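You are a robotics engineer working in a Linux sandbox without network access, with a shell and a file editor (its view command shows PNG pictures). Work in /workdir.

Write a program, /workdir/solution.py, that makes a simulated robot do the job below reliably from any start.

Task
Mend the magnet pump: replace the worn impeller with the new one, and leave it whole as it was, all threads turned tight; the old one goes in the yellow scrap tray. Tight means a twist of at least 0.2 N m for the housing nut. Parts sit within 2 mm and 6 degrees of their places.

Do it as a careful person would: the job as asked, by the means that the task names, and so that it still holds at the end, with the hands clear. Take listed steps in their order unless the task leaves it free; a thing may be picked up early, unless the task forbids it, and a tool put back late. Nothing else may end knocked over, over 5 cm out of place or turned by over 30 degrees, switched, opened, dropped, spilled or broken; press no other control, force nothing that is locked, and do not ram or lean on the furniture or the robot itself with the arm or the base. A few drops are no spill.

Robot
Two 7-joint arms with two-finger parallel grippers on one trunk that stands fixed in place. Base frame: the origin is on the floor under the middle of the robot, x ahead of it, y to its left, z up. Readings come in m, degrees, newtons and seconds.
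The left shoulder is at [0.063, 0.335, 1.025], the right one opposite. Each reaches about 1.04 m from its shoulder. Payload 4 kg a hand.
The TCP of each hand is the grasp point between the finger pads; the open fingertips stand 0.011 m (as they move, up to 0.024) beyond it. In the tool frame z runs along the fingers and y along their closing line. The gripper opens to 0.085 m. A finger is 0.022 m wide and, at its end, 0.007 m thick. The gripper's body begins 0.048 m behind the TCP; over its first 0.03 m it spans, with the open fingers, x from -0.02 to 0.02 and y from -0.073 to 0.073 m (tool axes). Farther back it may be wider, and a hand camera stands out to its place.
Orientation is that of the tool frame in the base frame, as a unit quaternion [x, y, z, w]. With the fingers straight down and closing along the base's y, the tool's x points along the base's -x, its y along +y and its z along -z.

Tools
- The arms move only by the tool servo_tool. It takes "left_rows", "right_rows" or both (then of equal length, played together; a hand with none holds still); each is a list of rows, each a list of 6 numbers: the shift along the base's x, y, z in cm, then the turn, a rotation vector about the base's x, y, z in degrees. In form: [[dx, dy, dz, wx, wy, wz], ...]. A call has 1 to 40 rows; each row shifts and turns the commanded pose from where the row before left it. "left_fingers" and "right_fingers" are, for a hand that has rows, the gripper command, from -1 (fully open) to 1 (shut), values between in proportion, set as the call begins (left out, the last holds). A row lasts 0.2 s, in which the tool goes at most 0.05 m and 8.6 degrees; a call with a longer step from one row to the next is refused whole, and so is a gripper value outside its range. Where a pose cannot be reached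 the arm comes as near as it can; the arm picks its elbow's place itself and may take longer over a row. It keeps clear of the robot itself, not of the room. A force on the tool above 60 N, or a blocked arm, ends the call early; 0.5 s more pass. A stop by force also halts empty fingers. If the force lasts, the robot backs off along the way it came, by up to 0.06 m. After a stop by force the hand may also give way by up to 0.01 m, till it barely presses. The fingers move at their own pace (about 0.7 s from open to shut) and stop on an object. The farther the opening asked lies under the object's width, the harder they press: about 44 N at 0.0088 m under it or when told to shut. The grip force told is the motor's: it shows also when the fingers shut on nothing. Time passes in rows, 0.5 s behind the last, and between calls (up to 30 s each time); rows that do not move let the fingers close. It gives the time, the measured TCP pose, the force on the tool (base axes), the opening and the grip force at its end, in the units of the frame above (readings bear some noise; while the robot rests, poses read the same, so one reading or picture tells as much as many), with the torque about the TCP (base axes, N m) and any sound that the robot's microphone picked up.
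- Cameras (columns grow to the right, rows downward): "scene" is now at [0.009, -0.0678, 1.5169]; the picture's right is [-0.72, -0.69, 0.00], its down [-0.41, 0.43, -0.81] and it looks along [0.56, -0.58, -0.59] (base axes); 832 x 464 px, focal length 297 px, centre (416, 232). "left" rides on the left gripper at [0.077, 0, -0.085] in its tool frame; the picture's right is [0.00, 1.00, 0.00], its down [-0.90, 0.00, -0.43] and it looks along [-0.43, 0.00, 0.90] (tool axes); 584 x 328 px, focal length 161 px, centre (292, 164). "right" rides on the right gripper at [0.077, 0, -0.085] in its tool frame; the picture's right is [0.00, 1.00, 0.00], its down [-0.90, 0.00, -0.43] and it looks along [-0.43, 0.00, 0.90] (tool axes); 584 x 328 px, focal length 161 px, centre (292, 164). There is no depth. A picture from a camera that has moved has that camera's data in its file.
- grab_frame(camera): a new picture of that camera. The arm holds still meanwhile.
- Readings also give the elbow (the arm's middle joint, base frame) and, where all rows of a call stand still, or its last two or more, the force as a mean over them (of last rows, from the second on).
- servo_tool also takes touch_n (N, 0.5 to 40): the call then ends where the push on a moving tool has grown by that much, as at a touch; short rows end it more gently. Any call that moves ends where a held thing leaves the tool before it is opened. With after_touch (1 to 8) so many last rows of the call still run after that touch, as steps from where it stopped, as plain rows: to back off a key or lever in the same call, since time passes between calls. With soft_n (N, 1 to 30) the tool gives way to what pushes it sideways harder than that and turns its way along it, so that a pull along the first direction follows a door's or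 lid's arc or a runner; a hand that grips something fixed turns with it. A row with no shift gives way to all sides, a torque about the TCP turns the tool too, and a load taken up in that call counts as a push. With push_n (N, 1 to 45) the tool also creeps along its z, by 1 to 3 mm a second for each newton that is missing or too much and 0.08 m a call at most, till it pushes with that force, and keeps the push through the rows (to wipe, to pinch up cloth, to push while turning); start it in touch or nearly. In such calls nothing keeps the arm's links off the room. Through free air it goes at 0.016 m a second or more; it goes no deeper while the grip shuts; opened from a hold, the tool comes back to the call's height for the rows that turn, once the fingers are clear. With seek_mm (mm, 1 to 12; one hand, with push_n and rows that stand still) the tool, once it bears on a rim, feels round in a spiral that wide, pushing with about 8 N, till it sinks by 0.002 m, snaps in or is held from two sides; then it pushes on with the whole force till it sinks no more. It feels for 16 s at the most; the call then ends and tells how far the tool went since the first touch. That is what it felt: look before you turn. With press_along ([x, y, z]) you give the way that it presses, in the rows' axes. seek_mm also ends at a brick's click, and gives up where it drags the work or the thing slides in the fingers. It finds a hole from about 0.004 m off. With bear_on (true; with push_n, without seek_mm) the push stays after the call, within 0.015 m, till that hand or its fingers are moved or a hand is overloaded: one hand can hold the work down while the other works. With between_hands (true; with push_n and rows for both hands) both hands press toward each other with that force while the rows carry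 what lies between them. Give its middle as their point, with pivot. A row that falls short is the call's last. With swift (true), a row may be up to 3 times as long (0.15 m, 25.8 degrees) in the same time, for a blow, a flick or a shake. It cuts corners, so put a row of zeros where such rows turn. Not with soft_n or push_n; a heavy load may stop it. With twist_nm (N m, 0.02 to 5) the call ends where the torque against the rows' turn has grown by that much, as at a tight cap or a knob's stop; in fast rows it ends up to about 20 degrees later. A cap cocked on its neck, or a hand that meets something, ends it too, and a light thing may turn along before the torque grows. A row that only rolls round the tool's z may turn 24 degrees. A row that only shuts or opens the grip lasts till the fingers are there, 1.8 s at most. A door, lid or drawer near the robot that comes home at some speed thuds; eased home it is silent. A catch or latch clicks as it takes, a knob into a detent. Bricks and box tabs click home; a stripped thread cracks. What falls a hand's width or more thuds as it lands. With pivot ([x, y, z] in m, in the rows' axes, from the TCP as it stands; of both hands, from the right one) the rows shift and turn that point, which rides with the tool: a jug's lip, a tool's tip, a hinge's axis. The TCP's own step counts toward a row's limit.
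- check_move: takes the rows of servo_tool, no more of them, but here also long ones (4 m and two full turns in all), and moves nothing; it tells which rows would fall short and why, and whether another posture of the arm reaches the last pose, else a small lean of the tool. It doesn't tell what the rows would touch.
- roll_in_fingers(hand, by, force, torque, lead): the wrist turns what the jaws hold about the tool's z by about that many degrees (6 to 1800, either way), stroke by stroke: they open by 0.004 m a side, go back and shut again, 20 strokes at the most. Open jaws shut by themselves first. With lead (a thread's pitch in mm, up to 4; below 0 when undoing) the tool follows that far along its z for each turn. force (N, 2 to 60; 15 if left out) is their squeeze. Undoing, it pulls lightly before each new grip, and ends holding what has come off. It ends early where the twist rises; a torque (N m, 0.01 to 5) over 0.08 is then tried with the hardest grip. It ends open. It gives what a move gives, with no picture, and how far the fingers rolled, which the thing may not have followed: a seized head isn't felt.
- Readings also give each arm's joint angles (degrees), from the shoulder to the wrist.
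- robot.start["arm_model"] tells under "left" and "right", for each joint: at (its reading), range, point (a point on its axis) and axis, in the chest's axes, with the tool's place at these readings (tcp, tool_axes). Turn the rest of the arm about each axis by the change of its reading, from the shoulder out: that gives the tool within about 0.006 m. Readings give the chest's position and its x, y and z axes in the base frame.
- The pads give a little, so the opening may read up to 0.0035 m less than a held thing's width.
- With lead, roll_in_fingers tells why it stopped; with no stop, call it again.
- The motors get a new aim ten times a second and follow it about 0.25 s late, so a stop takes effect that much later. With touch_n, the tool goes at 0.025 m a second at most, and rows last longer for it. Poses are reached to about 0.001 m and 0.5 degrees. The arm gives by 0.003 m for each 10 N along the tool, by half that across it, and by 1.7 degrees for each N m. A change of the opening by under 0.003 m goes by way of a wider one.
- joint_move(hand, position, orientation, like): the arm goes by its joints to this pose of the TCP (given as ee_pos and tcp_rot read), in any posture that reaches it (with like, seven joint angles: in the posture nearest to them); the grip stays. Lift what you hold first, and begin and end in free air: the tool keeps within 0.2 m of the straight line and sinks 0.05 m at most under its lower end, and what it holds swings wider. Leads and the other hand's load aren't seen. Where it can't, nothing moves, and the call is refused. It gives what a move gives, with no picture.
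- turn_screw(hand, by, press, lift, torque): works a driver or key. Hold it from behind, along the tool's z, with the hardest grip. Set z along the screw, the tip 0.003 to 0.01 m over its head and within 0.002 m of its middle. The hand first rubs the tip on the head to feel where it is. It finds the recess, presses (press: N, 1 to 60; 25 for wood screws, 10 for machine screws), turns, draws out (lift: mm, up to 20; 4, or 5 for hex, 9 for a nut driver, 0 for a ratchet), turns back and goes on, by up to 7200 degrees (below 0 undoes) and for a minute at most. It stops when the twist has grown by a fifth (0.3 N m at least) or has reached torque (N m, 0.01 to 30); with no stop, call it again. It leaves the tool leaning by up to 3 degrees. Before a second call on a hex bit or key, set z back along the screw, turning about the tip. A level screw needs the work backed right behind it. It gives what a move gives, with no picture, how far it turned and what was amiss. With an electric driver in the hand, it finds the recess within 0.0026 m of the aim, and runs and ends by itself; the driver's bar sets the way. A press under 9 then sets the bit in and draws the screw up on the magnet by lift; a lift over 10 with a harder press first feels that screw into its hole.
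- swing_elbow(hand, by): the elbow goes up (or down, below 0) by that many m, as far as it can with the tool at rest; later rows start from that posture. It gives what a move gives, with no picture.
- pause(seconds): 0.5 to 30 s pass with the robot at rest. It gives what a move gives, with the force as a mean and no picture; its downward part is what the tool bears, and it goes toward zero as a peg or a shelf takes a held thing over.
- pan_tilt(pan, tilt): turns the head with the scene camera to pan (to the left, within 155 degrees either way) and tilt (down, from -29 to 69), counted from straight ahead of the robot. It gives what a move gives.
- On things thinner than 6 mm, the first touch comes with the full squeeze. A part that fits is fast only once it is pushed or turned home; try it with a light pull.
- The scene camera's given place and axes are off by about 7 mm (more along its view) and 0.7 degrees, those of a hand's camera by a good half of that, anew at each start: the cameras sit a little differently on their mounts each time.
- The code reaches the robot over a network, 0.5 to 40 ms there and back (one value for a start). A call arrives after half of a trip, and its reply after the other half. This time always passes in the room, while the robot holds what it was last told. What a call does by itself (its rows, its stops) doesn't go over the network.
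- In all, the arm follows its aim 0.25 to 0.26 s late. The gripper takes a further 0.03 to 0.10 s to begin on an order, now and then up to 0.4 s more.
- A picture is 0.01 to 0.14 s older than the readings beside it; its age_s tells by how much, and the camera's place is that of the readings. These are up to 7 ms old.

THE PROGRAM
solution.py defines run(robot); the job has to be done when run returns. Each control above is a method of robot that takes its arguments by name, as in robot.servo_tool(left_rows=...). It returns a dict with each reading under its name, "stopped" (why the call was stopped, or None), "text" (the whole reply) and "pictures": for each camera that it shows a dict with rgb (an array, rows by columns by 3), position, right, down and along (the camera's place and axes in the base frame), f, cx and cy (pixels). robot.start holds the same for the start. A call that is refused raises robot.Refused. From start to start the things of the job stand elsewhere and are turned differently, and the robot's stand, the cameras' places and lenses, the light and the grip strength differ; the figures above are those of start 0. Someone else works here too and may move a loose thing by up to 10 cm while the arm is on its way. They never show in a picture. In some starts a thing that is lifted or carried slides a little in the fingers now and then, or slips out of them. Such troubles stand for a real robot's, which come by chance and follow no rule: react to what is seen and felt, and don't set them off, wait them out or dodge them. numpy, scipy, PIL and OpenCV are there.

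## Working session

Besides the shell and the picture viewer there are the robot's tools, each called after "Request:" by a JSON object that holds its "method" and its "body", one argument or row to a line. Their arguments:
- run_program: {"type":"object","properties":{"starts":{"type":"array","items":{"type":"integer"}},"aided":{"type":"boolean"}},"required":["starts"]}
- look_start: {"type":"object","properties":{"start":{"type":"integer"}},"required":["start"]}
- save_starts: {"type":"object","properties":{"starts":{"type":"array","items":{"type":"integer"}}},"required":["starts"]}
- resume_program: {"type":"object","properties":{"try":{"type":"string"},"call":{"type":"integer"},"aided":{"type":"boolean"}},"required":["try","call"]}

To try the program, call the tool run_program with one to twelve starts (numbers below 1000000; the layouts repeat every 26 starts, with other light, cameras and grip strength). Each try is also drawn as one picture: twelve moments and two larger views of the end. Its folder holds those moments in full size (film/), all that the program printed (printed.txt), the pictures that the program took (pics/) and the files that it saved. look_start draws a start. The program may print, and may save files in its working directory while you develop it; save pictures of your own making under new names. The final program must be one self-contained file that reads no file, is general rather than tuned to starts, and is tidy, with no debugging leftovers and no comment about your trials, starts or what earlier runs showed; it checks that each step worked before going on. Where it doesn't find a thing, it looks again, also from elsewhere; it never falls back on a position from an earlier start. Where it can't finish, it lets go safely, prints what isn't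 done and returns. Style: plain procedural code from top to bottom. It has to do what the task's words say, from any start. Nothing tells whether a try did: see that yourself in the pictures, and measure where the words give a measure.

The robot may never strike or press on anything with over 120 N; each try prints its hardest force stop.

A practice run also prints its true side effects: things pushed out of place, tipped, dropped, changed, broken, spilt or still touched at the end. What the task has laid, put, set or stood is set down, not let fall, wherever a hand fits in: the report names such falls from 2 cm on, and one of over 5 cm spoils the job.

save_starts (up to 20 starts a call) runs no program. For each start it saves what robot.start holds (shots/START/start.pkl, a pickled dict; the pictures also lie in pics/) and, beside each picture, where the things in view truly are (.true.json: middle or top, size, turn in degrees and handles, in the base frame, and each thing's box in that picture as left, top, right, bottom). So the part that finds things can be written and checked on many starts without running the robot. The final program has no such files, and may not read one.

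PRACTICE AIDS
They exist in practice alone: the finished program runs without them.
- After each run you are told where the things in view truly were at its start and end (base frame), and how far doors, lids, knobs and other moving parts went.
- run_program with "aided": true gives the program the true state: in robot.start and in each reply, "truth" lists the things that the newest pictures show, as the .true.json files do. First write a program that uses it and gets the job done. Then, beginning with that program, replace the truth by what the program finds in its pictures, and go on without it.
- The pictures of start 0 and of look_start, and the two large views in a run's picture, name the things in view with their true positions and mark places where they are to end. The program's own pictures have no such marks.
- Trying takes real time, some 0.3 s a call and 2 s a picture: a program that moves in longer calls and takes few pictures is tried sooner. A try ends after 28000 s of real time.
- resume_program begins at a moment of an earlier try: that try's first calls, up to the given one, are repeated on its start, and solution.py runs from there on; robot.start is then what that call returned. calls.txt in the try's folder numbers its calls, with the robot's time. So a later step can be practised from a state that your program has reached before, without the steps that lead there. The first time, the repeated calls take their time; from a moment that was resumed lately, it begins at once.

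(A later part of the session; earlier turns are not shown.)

```bash
cd /workdir && wc -l src/*.py && cat src/a_vision.py
```

```text
  615 src/a_vision.py
  195 src/b_space.py
  165 src/c_motion.py
  476 src/d_job.py
   32 src/x_drop.py
   24 src/x_handle.py
   25 src/x_tight.py
   32 src/z_debug.py
 1564 total
"""Replace the impeller of the magnet pump, with the right arm and its hand camera.

Lengths are in m and angles in degrees. A pose is a place, tilts about x and y, and a turn about z.
A part's place is the middle of its foot. The hand frame has its origin at the TCP and its z back
along the fingers; the fingers close along its y and the camera looks toward its +x.
"""
from contextlib import suppress

import cv2
import numpy as np
from scipy import ndimage
from scipy.optimize import least_squares
from scipy.spatial.transform import Rotation as Rot

# ---------------------------------------------------------------- dimensions

BENCH_GUESS = 0.725
SHOULDER = np.array([0.06, -0.33, 1.025])
WRIST_TO_TCP = 0.3095
WRIST_REACH = (0.3, 0.722)
LEAST_LEAN, MOST_LEAN = -25, 66
CAMERA_IN_HAND = np.array([-0.077, 0.0, 0.085])
DOWN = Rot.from_quat([0, 1, 0, 0])
UP = np.array([0.0, 0.0, 1.0])
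WIDE_OPEN = 0.085
STILL = [np.zeros(6)]

STUDS = [0.05 * np.array([np.cos(a), np.sin(a), 0]) for a in np.radians([0, 110, -110])]
NUTS = ['first nut', 'second nut', 'third nut']
PALE = ['new impeller', 'housing', 'plate']
PITCH = 0.001
THREAD = 0.0065
STROKE = 192
# The twists asked of a nut, one after the other where the fingers slip on it first.
TIGHT = (0.37, 0.37, 0.35, 0.33, 0.3, 0.3, 0.28, 0.28)
NUT_FREE = 0.033
# Heights over the bench of the feet of the fitted parts, and of the pins that guide them.
SEAT = {'impeller': 0.032, 'housing': 0.060, 'nut': 0.066}
PIN_TIP = {'impeller': 0.0645, 'housing': 0.075, 'nut': 0.075}
# Offsets in the hand's axes at which a part is tried on its pins.
PROBES = 0.001 * np.array([(0, 0, 0), (1.2, 0, 0), (-1.2, 0, 0), (0, 0, 0), (0, 1.2, 0), (0, -1.2, 0), (2.4, 0, 0),
                           (-2.4, 0, 0), (0, 0, 0), (1.4, 1.4, 0), (-1.4, 1.4, 0), (-1.4, -1.4, 0), (1.4, -1.4, 0)])
PLATE_HALF = np.array([0.068, 0.068])
TRAY_HALF = np.array([0.065, 0.055])
TRAY_HEIGHT = 0.03
TRAY_FLOOR = 0.004
HOUSING_HEIGHT = 0.056
LYING_TILT = 75
SWELL = 0.0001
GOOD_MARK = 0.5

# A shape has rings (x, y, z, radius) that show as edges. Cylinders (x, y, radius, foot, top) hide
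# them and make up its bulk. It is gripped round its waist, with the TCP at grasp over its foot.
NUT = {
    'rings': [(0, 0, 0.029, 0.0119), (0, 0, 0.029, 0.0037), (0, 0, 0.020, 0.0119), (0, 0, 0.0, 0.006)],
    'bulk': [(0, 0, 0.0119, 0.020, 0.029), (0, 0, 0.006, 0.0, 0.020)],
    'waist': 0.023, 'grasp': 0.0425, 'width': 0.0245, 'open': 0.042, 'radius': 0.013, 'size': 0.032,
}
IMPELLER = {
    'rings': [(0, 0, 0.044, 0.026), (0, 0, 0.044, 0.011), (0, 0, 0.032, 0.026), (0, 0, 0.0, 0.018)],
    'bulk': [(0, 0, 0.026, 0.032, 0.044), (0, 0, 0.018, 0.0, 0.032)],
    'waist': 0.038, 'grasp': 0.053, 'width': 0.052, 'open': 0.068, 'radius': 0.026, 'size': 0.055,
}
HOUSING = {
    'rings': [(0, 0, 0.006, 0.061), (0, 0, 0.023, 0.034), (0, 0, 0.056, 0.012), (0, 0, 0.056, 0.008)]
    + [(x, y, 0.006, 0.0035) for x, y, _ in STUDS],
    'bulk': [(0, 0, 0.061, 0.0, 0.006), (0, 0, 0.034, 0.006, 0.023), (0, 0, 0.012, 0.023, 0.056)]
    + [(x, 0, 0.0075, 0.008, 0.023) for x in (-0.04, -0.05, -0.06, -0.07)],
    'waist': 0.045, 'grasp': 0.053, 'width': 0.0235, 'open': 0.045, 'radius': 0.077, 'size': 0.1,
}
PUMP = {
    'rings': HOUSING['rings'][:4] + [(x, y, z + 0.006, r) for x, y, _ in STUDS for _, _, z, r in NUT['rings'][:2]],
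    'bulk': HOUSING['bulk']
    + [(x, y, r, a + 0.006, b + 0.006) for x, y, _ in STUDS for _, _, r, a, b in NUT['bulk']],
    'waist': 0.0,
}
PUMP_BODY = {'bulk': [(0, 0, 0.034, -0.055, -0.008), (0, 0, 0.061, -0.008, 0.0)]}
SHAPES = {'nut': NUT, 'impeller': IMPELLER, 'housing': HOUSING}

# The bench map: its corner, its cells' size and their number along x and y.
MAP_CORNER = np.array([0.40, -0.85])
MAP_CELL = 0.004
MAP_SIZE = (175, 290)
MAP = MAP_CORNER + np.moveaxis(np.indices(MAP_SIZE), 0, -1) * MAP_CELL

# What the robot has read and found out so far.
S = {}


# ---------------------------------------------------------------- poses

def axes_of(pose):
    return Rot.from_rotvec([pose[3], pose[4], 0], degrees=True) * Rot.from_euler('z', pose[5], degrees=True)


def pose_of(place, axes):
    z = axes.apply(UP)
    tilt = np.cross(UP, z) * np.degrees(np.arccos(np.clip(z[2], -1, 1))) / max(np.hypot(z[0], z[1]), 1e-9)
    turn = (Rot.from_rotvec(-tilt, degrees=True) * axes).as_rotvec(degrees=True)[2]
    return np.r_[place, tilt[:2], turn]


def posed(points, pose):
    return axes_of(pose).apply(points) + pose[:3]


def compose(outer, inner):
    return pose_of(posed(inner[:3], outer), axes_of(outer) * axes_of(inner))


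def inverse(pose):
    return pose_of(-axes_of(pose).inv().apply(pose[:3]), axes_of(pose).inv())


def raised(pose, by):
    return pose + np.r_[0, 0, by, 0, 0, 0]


def backed(pose, by):
    """The pose, drawn back along its own z."""
    return np.r_[posed(by * UP, pose), pose[3:]]


def tilt_of(pose):
    return np.hypot(pose[3], pose[4])


def angle_between(a, b):
    """The angle between the z axes of two poses."""
    return np.degrees(np.arccos(np.clip(axes_of(a).apply(UP) @ axes_of(b).apply(UP), -1, 1)))


def apart(a, b):
    return np.hypot(a[0] - b[0], a[1] - b[1])


def heading(angle):
    return np.array([np.cos(np.radians(angle)), np.sin(np.radians(angle)), 0 * angle])


def nearest_angle(angle, to, period=360):
    return to + (angle - to + period / 2) % period - period / 2


# ---------------------------------------------------------------- shapes

def kind_of(name):
    return name.split()[-1]


def shape_of(name):
    return SHAPES[kind_of(name)]


def centred(shape):
    """The shape without what lies off its axis."""
    return dict(shape, **{key: [item for item in shape[key] if item[:2] == (0, 0)] for key in ('rings', 'bulk')})


def blocks_of(shape, grow=0.0):
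    """Points on the rims of each cylinder of a shape."""
    circle = np.array([heading(angle) for angle in range(0, 360, 20)])
    return np.array([np.vstack([circle * (radius + grow) + [x, y, z] for z in (foot - grow, top + grow)])
                     for x, y, radius, foot, top in shape['bulk']])


def outline(shape, grow=0.0):
    return np.vstack(blocks_of(shape, grow))


def box_corners(half, foot, top):
    return np.array([(i * half[0], j * half[1], z) for i in (-1, 1) for j in (-1, 1) for z in (foot, top)])


def gripper_boxes(width):
    """The fingers, their links and the palm as boxes in the hand frame, each a grid of points."""
    inner, tip = width / 2, -0.0245 + 1.7 * width ** 2
    spans = [(0.011, inner, inner + 0.008, tip, 0.02),
             (0.013, inner + 0.006, inner + 0.018, tip + 0.02, 0.03),
             (0.019, inner + 0.006, inner + 0.032, tip + 0.045, 0.05),
             (0.02, 0, 0.073, 0.048, 0.06)]
    return [np.array([(x, side * y, z) for x in (-half, 0, half) for y in np.linspace(y0, y1, 4) for z in (z0, z1)])
            for half, y0, y1, z0, z1 in spans for side in (-1, 1)]


def known_things(but=None):
    """What stands on the bench as (name, convex blocks of points), the lowest first."""
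    things = [('plate', [posed(box_corners(PLATE_HALF, -SEAT['housing'], -0.048), S['pump'])]),
              ('tray', [posed(box_corners(TRAY_HALF + 0.004, -TRAY_FLOOR, TRAY_HEIGHT), S['tray'])]),
              ('body', [posed(block, S['pump']) for block in blocks_of(PUMP_BODY)])]
    return things + [(name, [posed(block, pose) for block in blocks_of(shape_of(name), 0.002)])
                     for name, pose in S['parts'].items() if name not in (but, S['held'], *S['lost'])]


# ---------------------------------------------------------------- vision

def camera(view, mount=None):
    """The place and axes of a view's camera, corrected for the way it really sits on the hand."""
    mount = S['mount'] if mount is None else mount
    return view['eye'] + view['axes'] @ mount[:3], view['axes'] @ cv2.Rodrigues(mount[3:])[0]


def project(view, points, mount=None):
    eye, axes = camera(view, mount)
    d = (points - eye) @ axes
    return d[..., :2] / np.maximum(d[..., 2:], 1e-3) * view['f'] + view['centre']


def silhouette(view, blocks):
    """The pixels of a view that convex blocks of points cover."""
    covered = np.zeros(view['rgb'].shape[:2], np.uint8)
    for block in blocks:
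        pixels = np.clip(project(view, block), -3000, 3000)
        cv2.fillConvexPoly(covered, cv2.convexHull(np.round(pixels).astype(np.int32)), 1)
    return covered > 0


def in_frame(view, pose):
    """The view, with its camera given in the frame of a pose."""
    return dict(view, eye=posed(view['eye'], inverse(pose)), axes=axes_of(pose).inv().as_matrix() @ view['axes'])


def in_hand_frame(view):
    return dict(in_frame(view, view['hand']), eye=CAMERA_IN_HAND)


def unhidden(view, blocks):
    """The pixels of a view that these blocks of points in the hand frame leave free."""
    return np.pad(~silhouette(in_hand_frame(view), blocks)[3:-3, 3:-3], 3).astype(np.uint8)


def sample(image, pixels, how=cv2.INTER_LINEAR):
    pixels = np.clip(pixels, -10, 5000).astype(np.float32)
    return cv2.remap(image, pixels[..., 0], pixels[..., 1], how)


def level_grid(corner, size, cell):
    return corner + np.moveaxis(np.indices(size), 0, -1) * cell


def from_above(view, grid, z):
    """The view redrawn on a level grid, and where it is valid."""
    pixels = project(view, np.dstack([grid, np.full(grid.shape[:2], z)]))
    return sample(view['rgb'], pixels), sample(view['free'], pixels, cv2.INTER_NEAREST) > 0


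def ring_votes(views, grid, z, radius):
    """For each cell, how well the edges follow a level ring round it: about 1 for a whole ring."""
    cell = grid[1, 0, 0] - grid[0, 0, 0]
    n = int(radius / cell) + 3
    x, y = np.indices((2 * n + 1, 2 * n + 1)) - n
    ring = np.exp(-0.5 * (np.hypot(x, y) - radius / cell) ** 2 / 0.6)
    ring, angle = (ring / ring.sum()).astype(np.float32), np.arctan2(y, x).astype(np.float32)
    along, across, seen = np.zeros((3,) + grid.shape[:2], np.float32)
    for view in views:
        image, valid = from_above(view, grid, z)
        valid = ndimage.binary_erosion(valid)
        gx, gy = (cv2.Sobel(image, cv2.CV_32F, a, 1 - a) / 8 for a in (0, 1))
        weight = valid / ((gx ** 2 + gy ** 2).sum(2) + 60)
        along += (gx ** 2 - gy ** 2).sum(2) * weight
        across += (2 * gx * gy).sum(2) * weight
        seen += valid
    votes = cv2.filter2D(along, -1, ring * np.cos(2 * angle)) + cv2.filter2D(across, -1, ring * np.sin(2 * angle))
    return votes / np.maximum(cv2.filter2D(seen, -1, ring), 0.8)


def scan(view, shape, z, middle, reach, cell):
    """Likely places of an upright shape with its foot at height z, the likeliest first."""
    rings = centred(shape)['rings']
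    half = reach + rings[0][3]
    grid = level_grid(np.array(middle[:2]) - half, (int(2 * half / cell) + 1,) * 2, cell)
    score = np.mean([ring_votes([view], grid, z + h, r) for _, _, h, r in rings], axis=0)
    near = np.linalg.norm(grid - middle[:2], axis=2) <= reach
    peaks = np.argwhere((score == ndimage.maximum_filter(score, 7)) & near)
    peaks = sorted(map(tuple, peaks), key=lambda peak: -score[peak])[:3]
    return [(score[peak], np.append(grid[peak], z)) for peak in peaks]


def scan_turn(views, shape, pose, trust=0.0):
    """The pose, turned about its axis to where the rings off that axis fit best, and how well they do.
    Small turns are given a start of trust."""
    views, grid = [in_frame(view, pose) for view in views], level_grid(np.full(2, -0.07), (141, 141), 0.001)
    rings = {ring[2:] for ring in shape['rings'] if ring[:2] != (0, 0)}
    score = ndimage.maximum_filter(np.mean([ring_votes(views, grid, h, r) for h, r in rings], axis=0), 3)
    turns = np.arange(-180, 180)
    spots = np.array([Rot.from_euler('z', turns[:, None], degrees=True).apply(stud) for stud in STUDS])
    votes = sample(score, (spots[..., 1::-1] + 0.07) / 0.001).mean(0) + trust * (np.abs(turns) <= 20)
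    return pose + np.r_[0, 0, 0, 0, 0, turns[votes.argmax()]], votes.max()


def hidden(eye, points, cylinders):
    """Which points the cylinders hide from an eye."""
    out, ray = np.zeros(len(points), bool), eye - points
    for x, y, radius, foot, top in cylinders:
        ends = np.array([[foot + 0.0003], [top - 0.0003]])
        t0, t1 = np.sort(np.clip((ends - points[:, 2]) / ray[:, 2], 0, 1), axis=0)
        start = points[:, :2] - [x, y]
        t = np.clip(-(start * ray[:, :2]).sum(1) / (ray[:, :2] ** 2).sum(1), t0, t1)
        out |= (t1 > t0) & (np.linalg.norm(start + t[:, None] * ray[:, :2], axis=1) < radius - 0.00005)
    return out


def find_edges(view, pixels, normals, window):
    """How far along each normal the best edge lies, and whether there is one."""
    steps = np.arange(-window - 0.5, window + 0.51, 0.25)
    colours = sample(view['rgb'], pixels[:, None] + normals[:, None] * steps[None, :, None], cv2.INTER_CUBIC)
    slope, steps = np.linalg.norm(colours[:, 4:] - colours[:, :-4], axis=2), steps[2:-2]
    a, b, c = slope[:, :-2], slope[:, 1:-1], slope[:, 2:]
    peaks = b * ((b >= a) & (b > c)) * np.exp(-0.5 * (steps[1:-1] / window) ** 2)
    best = np.arange(len(pixels)), peaks.argmax(1)
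    offset = steps[1:-1][best[1]] + 0.125 * (a - c)[best] / np.minimum((a - 2 * b + c)[best], -1e-6)
    return np.clip(offset, -window, window), (peaks[best] > 0) & (b[best] > 10)


def edges_of(shape, eye):
    """Points on a shape's rings and on the flanks of its cylinders as seen from an eye in its frame,
    with the outward way, the way along the edge and the number of the ring or cylinder for each."""
    edges = []
    for k, (x, y, z, radius) in enumerate(shape['rings']):
        for angle in np.linspace(0, 360, int(14 + 1300 * radius), endpoint=False):
            edges.append([x, y, z, radius, angle, 0, k])
    for k, (_, _, radius, foot, top) in enumerate(centred(shape)['bulk']):
        half = np.degrees(np.arccos(min(radius / np.hypot(eye[0], eye[1]), 1)))
        steps = int(250 * (top - foot) * np.hypot(eye[0], eye[1]) / np.linalg.norm(eye)) * (half > 30)
        for z in np.linspace(foot, top, steps + 2)[1:-1]:
            edges += [[0, 0, z, radius, np.degrees(np.arctan2(eye[1], eye[0])) + side, 1, len(shape['rings']) + k]
                      for side in (-half, half)]
    edges = np.array(edges)
    outward = heading(edges[:, 4]).T
    along = np.where(edges[:, 5:6] > 0, UP, np.cross(UP, outward))
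    return edges[:, :3] + edges[:, 3:4] * outward, outward, along, edges[:, 6].astype(int)


def fit(views, shape, pose, leeway, windows=(3, 2, 1.5), calibrate=False):
    """Fit a shape's edges to those in the views.

    Its waist may shift along and turn about x, y and z by about the six figures of leeway. Gives
    the pose, the share of the edge points in sight that was found, and how many are in sight. With
    calibrate the camera's mount is fitted too.
    """
    waist, axes = shape['waist'] * UP, axes_of(pose).as_matrix()
    swells = [SWELL] * (len(shape['rings']) + len(centred(shape)['bulk']))
    spread = np.r_[leeway[:3], np.radians(leeway[3:]), [0.01 * calibrate] * 6, swells]
    free = spread > 0

    def unpack(step):
        x = np.zeros(len(spread))
        x[free] = step * spread[free]
        turned = cv2.Rodrigues(x[3:6])[0] @ axes
        return pose[:3] + x[:3] + (axes - turned) @ waist, turned, S['mount'] + x[6:12], x[12:, None]

    def misfit(step, matches):
        foot, turned, mount, swell = unpack(step)
        gaps = [((project(view, (points + outward * swell[which]) @ turned.T + foot, mount) - at) * normals).sum(1)
                for view, points, outward, which, at, normals in matches]
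        return np.concatenate(gaps + [0.3 * step])

    step = np.zeros(free.sum())
    for window in windows:
        foot, turned, mount, swell = unpack(step)
        matches, in_sight = [], 0
        for view in views:
            eye = (camera(view, mount)[0] - foot) @ turned
            points, outward, along, which = edges_of(shape, eye)
            world = (points + outward * swell[which]) @ turned.T + foot
            pixels = project(view, world, mount)
            tangent = project(view, world + 1e-4 * along @ turned.T, mount) - pixels
            normals = tangent[:, ::-1] * [1, -1] / np.linalg.norm(tangent, axis=1)[:, None].clip(1e-9)
            offset, found = find_edges(view, pixels, normals, window)
            visible = sample(view['free'], pixels[None], cv2.INTER_NEAREST)[0] > 0
            visible &= ~hidden(eye, points, shape['bulk'])
            at = pixels + normals * offset[:, None]
            matches.append((view, *(item[visible & found] for item in (points, outward, which, at, normals))))
            in_sight += visible.sum()
        step = least_squares(misfit, step, args=(matches,), loss='soft_l1', f_scale=window / 6, max_nfev=12).x
    foot, turned, mount, _ = unpack(step)
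    if calibrate:
        S['mount'] = mount
    on_edge = (np.abs(misfit(step, matches)[:-len(step)]) < 0.6).sum()
    return pose_of(foot, Rot.from_matrix(turned)), on_edge / max(in_sight, 0.3 * len(points)), in_sight


def greenness(rgb):
    red, green, blue = np.moveaxis(np.log(rgb + 8), -1, 0)
    return np.minimum(green - (red + blue) / 2, 2 * (green - red) + 0.06)


def is_bench(rgb):
    return greenness(cv2.GaussianBlur(rgb, (0, 0), 0.8)) > 0.42 * S['greenness']


def is_yellow(rgb):
    red, green, blue = np.moveaxis(rgb, -1, 0)
    return (green - blue > 0.2 * green + 5) & (red > 0.97 * green) & (green > 0.72 * red)


def colour_signs(name, rgb):
    """1 where the colour is that of a part (pale, brown or brassy), 0 where it may be in shade or glare, else -1."""
    red, green, blue = np.moveaxis(rgb, -1, 0)
    if name in PALE:
        possible = (rgb.min(-1) > 0.75 * rgb.max(-1)) & (rgb.min(-1) > 45) & ~is_bench(rgb)
        sure = rgb.min(-1) > (70 if name == 'housing' else 90)
    else:
        possible = (red - blue > 0.25 * red + 5) & (red > 0.95 * green)
        sure = (green - blue < 0.66 * (red - blue)) | (name in NUTS)
    return np.where(possible & sure, 1.0, np.where(possible | (np.minimum(red, green) > 240), 0.0, -1.0))


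def with_signs(view, name):
    """The view with a sign for each pixel: 1 where it shows the part, below 0 where it does not, and
    0 where that colour may be something else's."""
    eye, axes = camera(view)
    rows, columns = np.indices(view['free'].shape)
    rays = np.dstack([(np.dstack([columns, rows]) - view['centre']) / view['f'], np.ones(rows.shape)]) @ axes.T
    ground = eye + rays * (S['bench'] - eye[2]) / np.minimum(rays[..., 2:], -1e-6)
    alike = sample(1.0 * ~S['barred'], (ground[..., 1::-1] - MAP_CORNER[::-1]) / MAP_CELL) < 0.5
    covered = np.zeros(alike.shape, bool)
    others = PALE + ['body'] * (name == 'housing') if name in PALE else NUTS + ['worn impeller'] + ['tray'] * (name in NUTS)
    for other, blocks in known_things(but=name):
        pixels = silhouette(view, blocks)
        covered |= pixels
        alike[pixels] = other in others
    signs = colour_signs(name, view['rgb'])
    return dict(view, signs=np.where(signs > 0, ~alike, signs * np.where(covered, 0.3, 1)) * view['free'])


def support(views, points):
    """For a grid of points, how well the views' signs agree that they lie in the part: up to 1."""
    total, seen = np.zeros((2,) + points.shape[:2])
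    for view in views:
        pixels = project(view, points)
        total += sample(view['signs'], pixels)
        seen += sample(view['free'], pixels, cv2.INTER_NEAREST)
    return total / np.maximum(seen, min(len(views), 2))


def colour_share(views, z, test):
    """For each cell of the bench map, the share of the views in which its colour passes the test,
    and whether any view shows it."""
    passed, seen = np.zeros((2,) + MAP_SIZE)
    for view in views:
        image, valid = from_above(view, MAP, z)
        passed += test(image) & valid
        seen += valid
    return passed / np.maximum(seen, 1), seen > 0


def in_box(points, pose, half):
    c, s, _ = heading(pose[5])
    return (np.abs((points - pose[:2]) @ [[c, -s], [s, c]]) <= half).all(-1)


def distances(place):
    return np.linalg.norm(MAP - place[:2], axis=2)


def tray_in(views):
    """The pose of the yellow tray's floor, if the views show it."""
    yellow, seen = colour_share(views, S['bench'] + TRAY_HEIGHT, is_yellow)
    points = level_grid(np.full(2, -26 * MAP_CELL), (53, 53), MAP_CELL)
    best = (0.5, None)
    for turn in range(0, 180, 6):
        inner, box, outer = (in_box(points, np.r_[0, 0, 0, 0, 0, turn], TRAY_HALF + grow) for grow in (-0.016, 0, 0.014))
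        shares = []
        for area in (box, box & ~inner, outer & ~box):
            kernel = area / area.sum()
            shares.append(cv2.filter2D(yellow, -1, kernel) / np.maximum(cv2.filter2D(seen * 1.0, -1, kernel), 0.7))
        score = (shares[0] + shares[1]) / 2 - shares[2]
        peak = np.array(np.unravel_index(score.argmax(), MAP_SIZE))
        if score.max() > best[0]:
            best = (score.max(), np.r_[MAP_CORNER + peak * MAP_CELL, S['bench'] + TRAY_FLOOR, 0, 0, turn])
    log('tray', *best) #D
    return best[1]


def pump_in(views):
    """The rough pose of the closed pump, from the view that shows it best; None if none does."""
    best = (1.0, None)
    for view in views:
        for score, place in scan(view, PUMP, S['bench'] + SEAT['housing'], MAP.mean((0, 1)), 0.5, 0.002):
            pose, votes = scan_turn([view], PUMP, np.r_[place, 0, 0, 0])
            if score + votes > best[0]:
                best = (score + votes, pose)
    return best[1]


def fit_pump_and_mount(views, far_views, rough):
    """Fit the pump's pose together with the camera's mount, from views all round the pump."""
    seen = [project(view, scan(view, PUMP, rough[2], rough, 0.03, 0.001)[0][1] + 0.025 * UP) for view in views]

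    def misfit(x):
        mount, point = S['mount'] + np.r_[x[:3], 0, 0, 0], rough[:3] + np.r_[x[3:], 0.025]
        return np.concatenate([project(view, point, mount) - at for view, at in zip(views, seen)] + [100 * x[:3]])

    x = least_squares(misfit, np.zeros(5), x_scale=0.001, loss='soft_l1').x
    S['mount'] = S['mount'] + np.r_[x[:3], 0, 0, 0]
    leeway = (0.01, 0.01, 0.01, 0, 0, 3)
    pose = fit(views, PUMP, rough + np.r_[x[3:], 0, 0, 0, 0], leeway, (6, 4, 3, 2), calibrate=True)[0]
    return fit(views + far_views, PUMP, pose, leeway, (3, 2, 1.5, 1.5), calibrate=True)[:2]


def blobs_in(views, name, near, reach):
    """Places within reach of another where the views agree on a lump of the part's colour, best first."""
    views, radius = [with_signs(view, name) for view in views], shape_of(name)['radius']
    levels, blur = np.arange(0.004, 0.14, MAP_CELL), min(radius / 3, 0.012) / MAP_CELL
    volume = np.dstack([support(views, np.dstack([MAP, np.full(MAP_SIZE, S['bench'] + z)])) for z in levels])
    lump = ndimage.gaussian_filter(volume, blur, mode='constant')
    highest = ndimage.maximum_filter(height_map(name, strange=False), int(2 * radius / MAP_CELL)) + 1.5 * radius + 0.01
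    outside = (distances(near) > reach) | (distances(SHOULDER) > 0.92) | S['barred']
    lump[(levels > highest[..., None]) | outside[..., None]] = -1
    around = ndimage.uniform_filter(volume, (int(5 * radius / MAP_CELL),) * 2 + (1,))
    score = lump - np.maximum(around, -0.3) - (0.4 * distances(near) + 2 * np.maximum(distances(SHOULDER) - 0.8, 0))[..., None]
    peaks = np.argwhere((lump == ndimage.maximum_filter(lump, 11)) & (lump > 0.1))
    peaks = sorted(map(tuple, peaks), key=lambda peak: -score[peak])
    log('  blobs', name, [(*np.round(MAP[p[:2]], 3).tolist(), round(float(levels[p[2]]), 3), round(float(lump[p]), 2), round(float(score[p]), 2)) for p in peaks[:4]]) #D
    return [np.append(MAP[peak[:2]], S['bench'] + levels[peak[2]]) for peak in peaks]


def lump_signs(view, size):
    return np.minimum(view['signs'], 0.3 * view['signs'])


def edge_signs(view, size):
    """Up to 1 near edges that border on the part's colour; near is about so many pixels."""
    slope = np.sqrt(sum((cv2.Sobel(view['rgb'], cv2.CV_32F, a, 1 - a) ** 2).sum(2) for a in (0, 1))) / 8
    edges = slope / (slope + 12) * ndimage.binary_dilation(view['signs'] >= 0) * ndimage.binary_erosion(view['free'])
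    return cv2.GaussianBlur(ndimage.maximum_filter(edges, int(size) | 1), (0, 0), size / 3)


def rough_poses(views, shape, place):
    """Poses near a place in which a shape lies in the lump that the views show, with its rings on
    edges. The best come first."""
    cell, slack = 0.001 + shape['rings'][0][3] / 16, np.array([8, 8, 11])
    inside = outline(shape, -0.5 * cell)
    rims = np.vstack([[heading(angle) * radius + z * UP for angle in np.arange(0, 360, 0.25 / radius)]
                      for _, _, z, radius in shape['rings']])
    middle = inside.mean(0)
    half = int(np.linalg.norm(rims - middle, axis=1).max() / cell) + 2 + slack
    cube = place + (np.moveaxis(np.indices(2 * half + 1), 0, -1) - half) * cell
    volumes = []
    for signs in (lump_signs, edge_signs):
        marked = [dict(view, signs=signs(view, cell * view['f'] / np.linalg.norm(view['eye'] - place))) for view in views]
        volume = support(marked, cube.reshape(len(cube), -1, 3)).reshape(cube.shape[:3])
        volume[cube[..., 2] < S['bench'] - cell] = -2
        volumes.append(np.lib.stride_tricks.sliding_window_view(volume.astype(np.float32), 2 * slack + 1))
    found = []
    for tilt in [*range(0, 180, 12), 179]:
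        for way in np.arange(0, 360, 360 / (1 + int(30 * np.sin(np.radians(tilt))))):
            pose = np.r_[0, 0, 0, tilt * heading(way)]
            score = sum(shifted[tuple((np.round(posed(points - middle, pose) / cell).astype(int) + half - slack).T)].mean(0)
                        for shifted, points in zip(volumes, (inside, rims)))
            shift = (np.array(np.unravel_index(score.argmax(), score.shape)) - slack) * cell
            found.append((score.max(), np.r_[place + shift - posed(middle, pose), pose[3:]]))
    poses = []
    for _, pose in sorted(found, key=lambda pair: -pair[0]):
        if all(angle_between(pose, other) > 20 for other in poses):
            poses.append(pose)
    return poses


def refit(views, name, pose, leeway, windows=(5, 3, 2, 1.5)):
    """As fit for a part on the bench, with a mark up to 1 for how well its edges and colour agree."""
    shape = shape_of(name)
    top = posed(outline(shape), pose)[:, 2].max() + 0.005
    over = [block for other, blocks in known_things(but=name) for block in blocks
            if block[:, 2].max() > top and other != 'tray']
    views = [dict(view, free=view['free'] * ~silhouette(view, over)) for view in views]
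    pose, quality, in_sight = fit(views, centred(shape), pose, leeway, windows)
    if shape is HOUSING:
        pose = scan_turn(views, shape, pose, 0.1 * (len(views) == 1))[0]
        pose, quality, in_sight = fit(views, shape, pose, (*leeway[:5], 2))
    views = [dict(view, signs=1.0 * (colour_signs(name, view['rgb']) >= 0) * view['free']) for view in views]
    colour = support(views, posed(outline(centred(shape), -0.002), pose)[None]).mean()
    sunk = S['bench'] - 0.002 - posed(outline(shape), pose)[:, 2].min()
    log('    refit', name, pose, quality, colour, sunk) #D
    return pose, quality - max(0.85 - colour, 0) - 30 * max(sunk, 0), in_sight


def pose_in(views, name, place):
    """The pose of a part that stands or lies in any way near a place, or None."""
    shape, signed = shape_of(name), [with_signs(view, name) for view in views]
    poses = [pose for pose in (seat_of(name), S['parts'].get(name, S['tray'])) if apart(pose, place) < shape['size']]
    # Seen from above, a lump seems to reach down to the bench, so the part may be higher.
    for lump in blobs_in(views, name, place, 0.05)[:2]:
        poses += rough_poses(signed, centred(shape), lump + shape['size'] / 4 * UP)[:8]
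    for kept in (4, 1):
        fits = [refit(views, name, pose, (0.003, 0.003, 0.003, 8, 8, 8)) for pose in poses]
        fits = sorted(fits, key=lambda found: (0.4 - found[1]) * np.sqrt(found[2]))[:kept]
        poses = [found[0] for found in fits]
    log('  pose', name, *(fits[0] if fits else ())) #D
    return poses[0] if fits and fits[0][1] > GOOD_MARK + 0.08 else None


def grip_in(view, shape, grip):
    """The pose of the held part, from a view in the hand frame and its pose as last known.

    One view hardly tells a shift across the fingers from one along them, so the part is taken to
    slide the way its weight pulls; a change that is within the camera's error is taken for none.
    """
    down = axes_of(view['hand']).inv().apply(-UP) * [1, 0, 1]
    leeway = (0.0001 + 0.003 * abs(down[0]), 0.0001, 0.003, 0.3, 3, 3 * (shape is HOUSING))
    fits = []
    for slide in (0, 0.003, 0.006, 0.009):
        pose = fit([view], centred(shape), grip + np.r_[slide * down, 0, 0, 0], leeway, (4, 3, 2))[0]
        if shape is HOUSING:
            pose = scan_turn([view], shape, pose, 1)[0]
        fits.append(fit([view], shape, pose, leeway, (2, 1.5)))
    pose, quality, _ = max(fits, key=lambda found: found[1])
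    log('  grip', (compose(inverse(grip), pose)) * [1000, 1000, 1000, 1, 1, 1], quality) #D
    if quality < GOOD_MARK - 0.1:
        return grip
    if shape is HOUSING or angle_between(pose, grip) > 3:
        return pose
    shift = posed(shape['waist'] * UP, pose) - posed(shape['waist'] * UP, grip)
    return grip + np.r_[shift, 0, 0, 0] * (np.linalg.norm(shift) > 0.002)
```

```bash
cd /workdir && cat src/b_space.py src/c_motion.py
```

```text
# ---------------------------------------------------------------- room on the bench

def seat_of(name):
    """Where a part sits in the finished pump."""
    offset = STUDS[NUTS.index(name)] if name in NUTS else 0
    return compose(S['pump'], np.r_[offset + (SEAT[kind_of(name)] - SEAT['housing']) * UP, 0, 0, 0])


def map_bench(views):
    """Mark where the bench ends, and how high things may stand that are no part of the job."""
    near_pump = distances(S['pump']) < 0.3
    pictures = [from_above(view, MAP, S['bench']) for view in views]
    S['greenness'] = np.percentile(np.concatenate([greenness(rgb[valid & near_pump]) for rgb, valid in pictures]), 60)
    covered = ndimage.binary_closing(colour_share(views, S['bench'], is_bench)[0] < 0.45, iterations=2, border_value=1)
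    covered = ndimage.binary_opening(covered, iterations=2, border_value=1)
    covered &= (distances(S['pump']) > 0.105) & ~in_box(MAP, S['tray'], TRAY_HALF + 0.012)
    for name, pose in S['parts'].items():
        covered &= distances(pose) > shape_of(name)['radius'] + 0.025
    edge = ndimage.median_filter(covered.argmin(axis=0), 61)
    S['off bench'] = np.arange(MAP_SIZE[0])[:, None] < edge
    strange = ndimage.binary_opening(covered & ~S['off bench'], iterations=2)
    S['strange'] = strange * np.clip(1.5 * MAP_CELL * ndimage.distance_transform_edt(strange), 0.09, 0.27)
    # Parts are not looked for off the bench or on other things; at first the new impeller is one of the small ones.
    S['barred'] = S['off bench'] | ndimage.binary_opening(strange, iterations=2 if 'new impeller' in S['parts'] else 16)


def note_changes(view):
    """Mark the cells where a view shows something that the map does not explain."""
    blocks = [block for _, blocks in known_things() for block in blocks]
    explained = ndimage.binary_dilation(silhouette(view, blocks) | (view['free'] == 0), iterations=5)
    image, valid = from_above(dict(view, free=(~explained).astype(np.uint8)), MAP, S['bench'])
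    valid &= distances(view['eye']) < 1.5 * (view['eye'][2] - S['bench'])
    valid &= ~ndimage.binary_dilation(S['off bench'] | (S['strange'] > 0), iterations=6)
    S['doubtful'][valid] = HOUSING_HEIGHT * ndimage.binary_opening(valid & ~is_bench(image), iterations=2)[valid]


def height_map(without=None, strange=True):
    """How high over the bench things reach in each cell of the map."""
    studs = [posed(box_corners((0.003, 0.003), 0, PIN_TIP['nut'] - SEAT['nut']), seat_of(nut)) for nut in NUTS]
    heights = np.zeros(MAP_SIZE)
    for name, blocks in known_things(but=without) + [('studs', studs)]:
        for block in blocks:
            corners = np.round((block[:, 1::-1] - MAP_CORNER[::-1]) / MAP_CELL).astype(np.int32)
            top = cv2.fillConvexPoly(np.zeros(MAP_SIZE), cv2.convexHull(corners), block[:, 2].max() - S['bench'])
            if name == 'tray':
                top[in_box(MAP, S['tray'], TRAY_HALF - 0.008)] = TRAY_FLOOR
            heights = np.maximum(heights, top)
    return np.max([heights, S['strange'], S['doubtful']], axis=0) if strange else heights


def hand_points(width):
    """Points on the gripper, its camera and the wrist, in the hand frame."""
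    camera_box = [(x, y, z) for x in (-0.1, -0.075, -0.05) for y in (-0.025, 0, 0.025) for z in (0.062, 0.11)]
    wrist = [0.046 * heading(angle) + z * UP for angle in range(0, 360, 45) for z in (0.09, 0.13, 0.17, 0.22, 0.28)]
    return np.vstack(gripper_boxes(width) + [camera_box, wrist])


def held_points():
    return posed(outline(shape_of(S['held'])), S['grip']) if S['held'] else np.zeros((0, 3))


def clearance(points, heights):
    """The least distance from these points to anything that stands on the bench, up to 0.02."""
    cells = np.argwhere(heights > TRAY_FLOOR)
    xy, tops = MAP_CORNER + cells * MAP_CELL, S['bench'] + heights[tuple(cells.T)]
    near = ((xy > points[:, :2].min(0) - 0.02) & (xy < points[:, :2].max(0) + 0.02)).all(1)
    near &= tops > points[:, 2].min() - 0.02
    points = points[points[:, 2] < tops[near].max(initial=0) + 0.02]
    level = ((points[:, None, :2] - xy[near]) ** 2).sum(2)
    return np.sqrt((level + np.maximum(points[:, 2:] - tops[near], 0) ** 2).min(initial=0.02 ** 2))


def easy_yaw(place):
    """The hand's turn with the wrist in the middle of its range: the camera looks at the shoulder."""
    return 180 + np.degrees(np.arctan2(place[1] - SHOULDER[1], place[0] - SHOULDER[0]))


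def swing_of(hand):
    return nearest_angle(hand[5] - easy_yaw(hand), 0)


def leaning(place, lean, yaw):
    """A hand pose that leans about the fingers' closing line; above 0, the camera is on top."""
    return np.r_[place[:3], lean * heading(yaw + 90)[:2], yaw]


def in_reach(pose):
    return WRIST_REACH[0] <= np.linalg.norm(posed(WRIST_TO_TCP * UP, pose) - SHOULDER) <= WRIST_REACH[1]


def lean_into_reach(pose):
    """The pose, with the fingers leant away from the shoulder as far as the arm's length needs."""
    pose = np.array(pose, float)
    for _ in range(120):
        if np.linalg.norm(posed(WRIST_TO_TCP * UP, pose) - SHOULDER) <= WRIST_REACH[1]:
            break
        pose[3:5] += 0.5 * heading(easy_yaw(pose) + 90)[:2]
    return pose


def awkwardness(hand):
    """What a hand pose's turn and tilt are worth in lost room; endless where the arm cannot take it."""
    swing, tilt = abs(swing_of(hand)), tilt_of(hand)
    if swing > 150 or tilt > MOST_LEAN + 5 or not (in_reach(hand) and in_reach(raised(hand, 0.015))):
        return np.inf
    return 0.00003 * swing + 0.0003 * max(swing - 120, 0) + 0.00002 * tilt + 0.000002 * swing * tilt


def best_grasp(name, pose):
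    """The hand pose that takes a part round its waist with most room and least aslant; None if none does."""
    shape, heights = shape_of(name), height_map(name)
    floor = S['bench'] + TRAY_FLOOR * in_box(pose[:2], S['tray'], TRAY_HALF)
    points = np.vstack([hand_points(shape['open']), *gripper_boxes(shape['width'])[:2]])
    level = np.degrees(np.arctan2(pose[4], pose[3])) + 90 - pose[5] if tilt_of(pose) else easy_yaw(pose) - pose[5]
    yaws, leans = level + np.arange(0, 360, 15), [*range(-100, -40, 5), *range(-40, 40, 2), *range(40, 220, 5)]
    if shape is HOUSING:
        yaws, leans = range(75, 286, 15), range(-30, 45, 3)
    options = []
    for yaw in yaws:
        for lean in leans:
            depth = 0.3 * shape['radius'] * abs(np.sin(np.radians(lean))) * (shape is not HOUSING)
            hand = backed(leaning(shape['waist'] * UP, lean, yaw), shape['grasp'] - shape['waist'] - depth)
            hand = compose(pose, hand)
            cost = awkwardness(hand) + 0.0006 * min(abs(lean), 10) + 0.0001 * abs(lean)
            cost += 0.0004 * max(lean - MOST_LEAN + 4, LEAST_LEAN + 4 - lean, 0)
            cost += 0.0001 * abs(yaw - 180) * (shape is HOUSING)
            options.append((cost, hand))
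    best = (-np.inf, None)
    for cost, hand in sorted(options, key=lambda pair: pair[0]):
        if 0.02 - cost <= best[0]:
            break
        world = posed(points, hand)
        if (world[:, 2] - floor > np.where(points[:, 2] < 0.02, 0.0012, 0.01)).all():
            room = min(clearance(world, heights), clearance(posed(points, backed(hand, 0.03)), heights))
            best = max(best, (room - cost - 0.1 * (room < 0.001), hand), key=lambda pair: pair[0])
    return best[1]


def hand_for(pose, yaw=None):
    """The hand pose that puts the held part at a pose; a round part is turned to suit the yaw."""
    pose = np.array(pose, float)
    if yaw is not None:
        pose[5] = yaw - inverse(S['grip'])[5]
    return compose(pose, inverse(S['grip']))


def lean_in_grip():
    """How far the hand would lean about its closing line with the held part upright."""
    x, _, z = axes_of(S['grip']).apply(UP)
    return nearest_angle(np.degrees(np.arctan2(-x, z)), 80)


def hands_to_lay(place):
    """Hand poses that stand the held part on a place. Where the hand cannot lean that far, they lay
    it on its side, turned so that it can be taken again in a better way."""
    lean, easy = lean_in_grip(), easy_yaw(place)
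    if LEAST_LEAN <= lean <= MOST_LEAN:
        return [hand_for(np.r_[place[:3], 0, 0, 0], easy + swing) for swing in range(-120, 121, 15)]
    lean = np.clip(lean - np.sign(lean) * LYING_TILT, 0, MOST_LEAN - 4)
    hands = [leaning(place, lean, easy + swing) for swing in ((-90, 90) if lean < 20 else (-30, 0, 30))]
    return [hand + np.r_[place[:3] - [*posed(held_points(), hand).mean(0)[:2], posed(held_points(), hand)[:, 2].min()],
                         0, 0, 0] for hand in hands]


def best_hand(hands):
    """Of these hand poses, the one with most room round the opened hand, and a score for it."""
    heights, points = height_map(), hand_points(shape_of(S['held'])['open'])
    scores = [clearance(posed(points, hand), heights) - awkwardness(hand) for hand in hands]
    return hands[np.argmax(scores)], max(scores)


def free_spot():
    """A place on the bench for the held part, with room for the hand, in easy reach and close by."""
    radius, heights = shape_of(S['held'])['radius'], height_map()
    tray = in_box(MAP, S['tray'], TRAY_HALF)
    from_low = ndimage.distance_transform_edt((heights == 0) & ~tray) * MAP_CELL - max(radius + 0.025, 0.06)
    from_tall = ndimage.distance_transform_edt(heights < 0.058) * MAP_CELL - max(radius + 0.04, 0.085)
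    from_edge = ndimage.distance_transform_edt(~S['off bench']) * MAP_CELL - max(radius + 0.03, 0.09)
    room = np.min([from_low, from_tall, from_edge, 0.705 - distances(SHOULDER), distances(SHOULDER) - 0.45], axis=0)
    score = 20 * np.minimum(room, 0) - distances(here())
    for share in (0.25, 0.5, 0.75):
        score -= 0.1 * in_box(here()[:2] + share * (MAP - here()[:2]), S['tray'], TRAY_HALF + 0.01)
    best = (-np.inf, None)
    for _ in range(30):
        cell = np.unravel_index(score.argmax(), MAP_SIZE)
        spot = np.append(MAP[cell], S['bench'])
        if score[cell] <= best[0]:
            break
        best = max(best, (score[cell] + 40 * min(best_hand(hands_to_lay(spot))[1] - 0.012, 0), spot),
                   key=lambda pair: pair[0])
        score[distances(spot) < 0.03] = -np.inf
    if best[1] is None:
        raise RuntimeError(f'there is no room to put the {S["held"]} down')
    return best[1]

# ---------------------------------------------------------------- motion

class Mishap(RuntimeError):
    """Something went wrong that another try may put right."""


def as_hand(pose):
    """The pose, with its turn counted the way the wrist goes."""
    return np.r_[pose[:5], easy_yaw(pose) + swing_of(pose)]


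def here():
    return as_hand(pose_of(S['reply']['right_ee_pos'], Rot.from_quat(S['reply']['right_tcp_rot']) * DOWN.inv()))


def held_pose():
    return compose(here(), S['grip'])


def opening():
    return S['reply']['right_gripper_width']


def holds(name):
    return abs(opening() - shape_of(name)['width']) < 0.005


def upward_force():
    return S['reply'].get('right_mean force', S['reply']['right_contact_force'])[2]


def lose(name, trouble):
    """Give up knowing where a part is, and begin the step anew."""
    S['lost'].add(name)
    raise Mishap(f'the {name} {trouble}')


def servo(robot, rows, width=None, **stops):
    """Play rows on the right arm, with the fingers sent to a width; tells if it was stopped."""
    if width is not None:
        stops['right_fingers'] = float(np.clip(1 - 2 * width / WIDE_OPEN, -1, 1))
    rows = np.array(rows, float).tolist()
    for first in range(0, len(rows), 40):
        S['reply'] = robot.servo_tool(right_rows=rows[first:first + 40], **stops)
        trace(rows[first:first + 40], stops) #D
        name = S['held']
        if name and ('left the tool' in str(S['reply']['stopped']) or not holds(name)):
            S['parts'][name], S['held'] = held_pose(), None
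            lose(name, 'slipped out of the fingers')
        if S['reply']['stopped']:
            return True
    return False


def rows_along(path, step=0.04):
    rows = []
    for start, end in zip(path, path[1:]):
        count = max(np.linalg.norm((end - start)[:3]) / step, np.linalg.norm((end - start)[3:]) / 8, 1)
        poses = np.linspace(start, end, int(np.ceil(count)) + 1)
        rows += [np.r_[100 * (b - a)[:3], (axes_of(b) * axes_of(a).inv()).as_rotvec(degrees=True)]
                 for a, b in zip(poses, poses[1:])]
    return rows


def roll_rows(angle, per_row=24):
    """Rows that turn the hand about the fingers, anticlockwise as seen from above."""
    count = int(np.ceil(abs(angle) / per_row))
    return [np.r_[0, 0, 0, axes_of(here()).apply(UP) * angle / count]] * count


def rise_row(by):
    return [np.r_[0, 0, 100 * by, 0, 0, 0]]


def move(robot, pose, width=None, step=0.04, **stops):
    return servo(robot, rows_along([here(), as_hand(pose)], step), width, **stops)


def rise(robot, by, **stops):
    return move(robot, lean_into_reach(raised(here(), by)), **stops)


def settle(robot, pose, within=0.0004):
    """Close in on a pose that the hand has all but reached."""
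    for _ in range(5):
        error = as_hand(pose) - here()
        if apart(pose, here()) < within and abs(error[2]) < 0.0008 and np.abs(error[3:]).max() < 0.6:
            return
        move(robot, here() + error * (0.7 if np.abs(error[:3]).max() < 0.002 else 1))


def feel_down(robot, depth, touch=2.5, step=0.001):
    """Lower the hand till it touches something; tells whether it did."""
    count = int(np.ceil(depth / step))
    return servo(robot, rise_row(-depth / count) * count, touch_n=touch)


def set_fingers(robot, width):
    servo(robot, STILL * 3, width)


def safe_level(way, width):
    """The least height of the TCP at which the hand and its load pass over everything on a way."""
    level = max(pose[2] for pose in way)
    if 'strange' not in S:
        return level
    # A part that is lost may lie on top of anything.
    heights = S['bench'] + ndimage.maximum_filter(height_map(), 7) + max([0] + [shape_of(name)['size'] for name in S['lost']])
    points = np.vstack([hand_points(width), held_points()])
    for pose in way:
        world = posed(points, lean_into_reach(np.r_[pose[:2], level, pose[3:]]))
        cells = np.clip(np.round((world[:, :2] - MAP_CORNER) / MAP_CELL).astype(int), 0, np.array(MAP_SIZE) - 1)
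        level += max((heights[tuple(cells.T)] - world[:, 2]).max() + 0.015, 0)
    return level


def travel(robot, goal, width=None):
    """Rise as far as the things on the way need, cross over, and come down to the goal."""
    start, goal = here(), as_hand(lean_into_reach(goal))
    way = np.linspace(start, goal, int(max(apart(start, goal) / 0.02, np.linalg.norm((goal - start)[3:]) / 4)) + 2)
    level = way[:, 2] = safe_level(way, max(opening(), width or 0))
    way = [lean_into_reach(pose) for pose in way]
    rows = rows_along([start, way[0]]) + STILL * int(level > start[2] + 0.004)
    rows += rows_along(way[:-1:2] + way[-1:], 0.045) + STILL * int(level > goal[2] + 0.004)
    if servo(robot, rows + rows_along([way[-1], goal]) + STILL, width):
        raise Mishap('the arm met something on its way')
    if np.linalg.norm((here() - goal)[:3]) > 0.01 or np.abs(here() - goal)[3:].max() > 5:
        raise Mishap('the arm did not get where it was sent')


def ready_arm(robot):
    """Give the right arm an elbow-up posture, high over the bench's front edge."""
    pose = np.r_[0.52, -0.55, S['bench'] + 0.255, 0, 0, 170]
    try:
        S['reply'] = robot.joint_move(hand='right', position=pose[:3].tolist(), like=[-25, 30, 0, 80, 0, 70, 10],
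                                      orientation=(axes_of(pose) * DOWN).as_quat().tolist())
    except robot.Refused:
        move(robot, pose)


def look(robot):
    picture = robot.grab_frame(camera='right')['pictures']['right']
    # The camera's stated place and the TCP's reading disagree by a small constant shift.
    S['shifts'].append(picture['position'] - posed(CAMERA_IN_HAND, here()))
    view = {'rgb': picture['rgb'].astype(np.float32), 'eye': picture['position'] - np.mean(S['shifts'], axis=0),
            'axes': np.array([picture['right'], picture['down'], picture['along']]).T, 'hand': here(),
            'f': picture['f'], 'centre': np.array([picture['cx'], picture['cy']]) - 0.5}
    load = [posed(block, S['grip']) for block in blocks_of(shape_of(S['held']), 0.006)] if S['held'] else []
    view['free'] = unhidden(view, gripper_boxes(opening()) + load)
    keep(view) #D
    if 'strange' in S:
        note_changes(view)
    return view


def viewpoint(place, swing, height, past=0.0, tilt=0.0):
    """A hand pose past a place, so that the camera is more over it; tilt turns its look more downward."""
    yaw = easy_yaw(place) + swing
    return leaning(np.r_[(place[:3] + past * heading(yaw))[:2], S['bench'] + height], tilt, yaw)


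def look_from(robot, pose, width=None):
    travel(robot, np.r_[pose[:2], safe_level([pose], max(opening(), width or 0)), pose[3:]], width)
    return look(robot)
```

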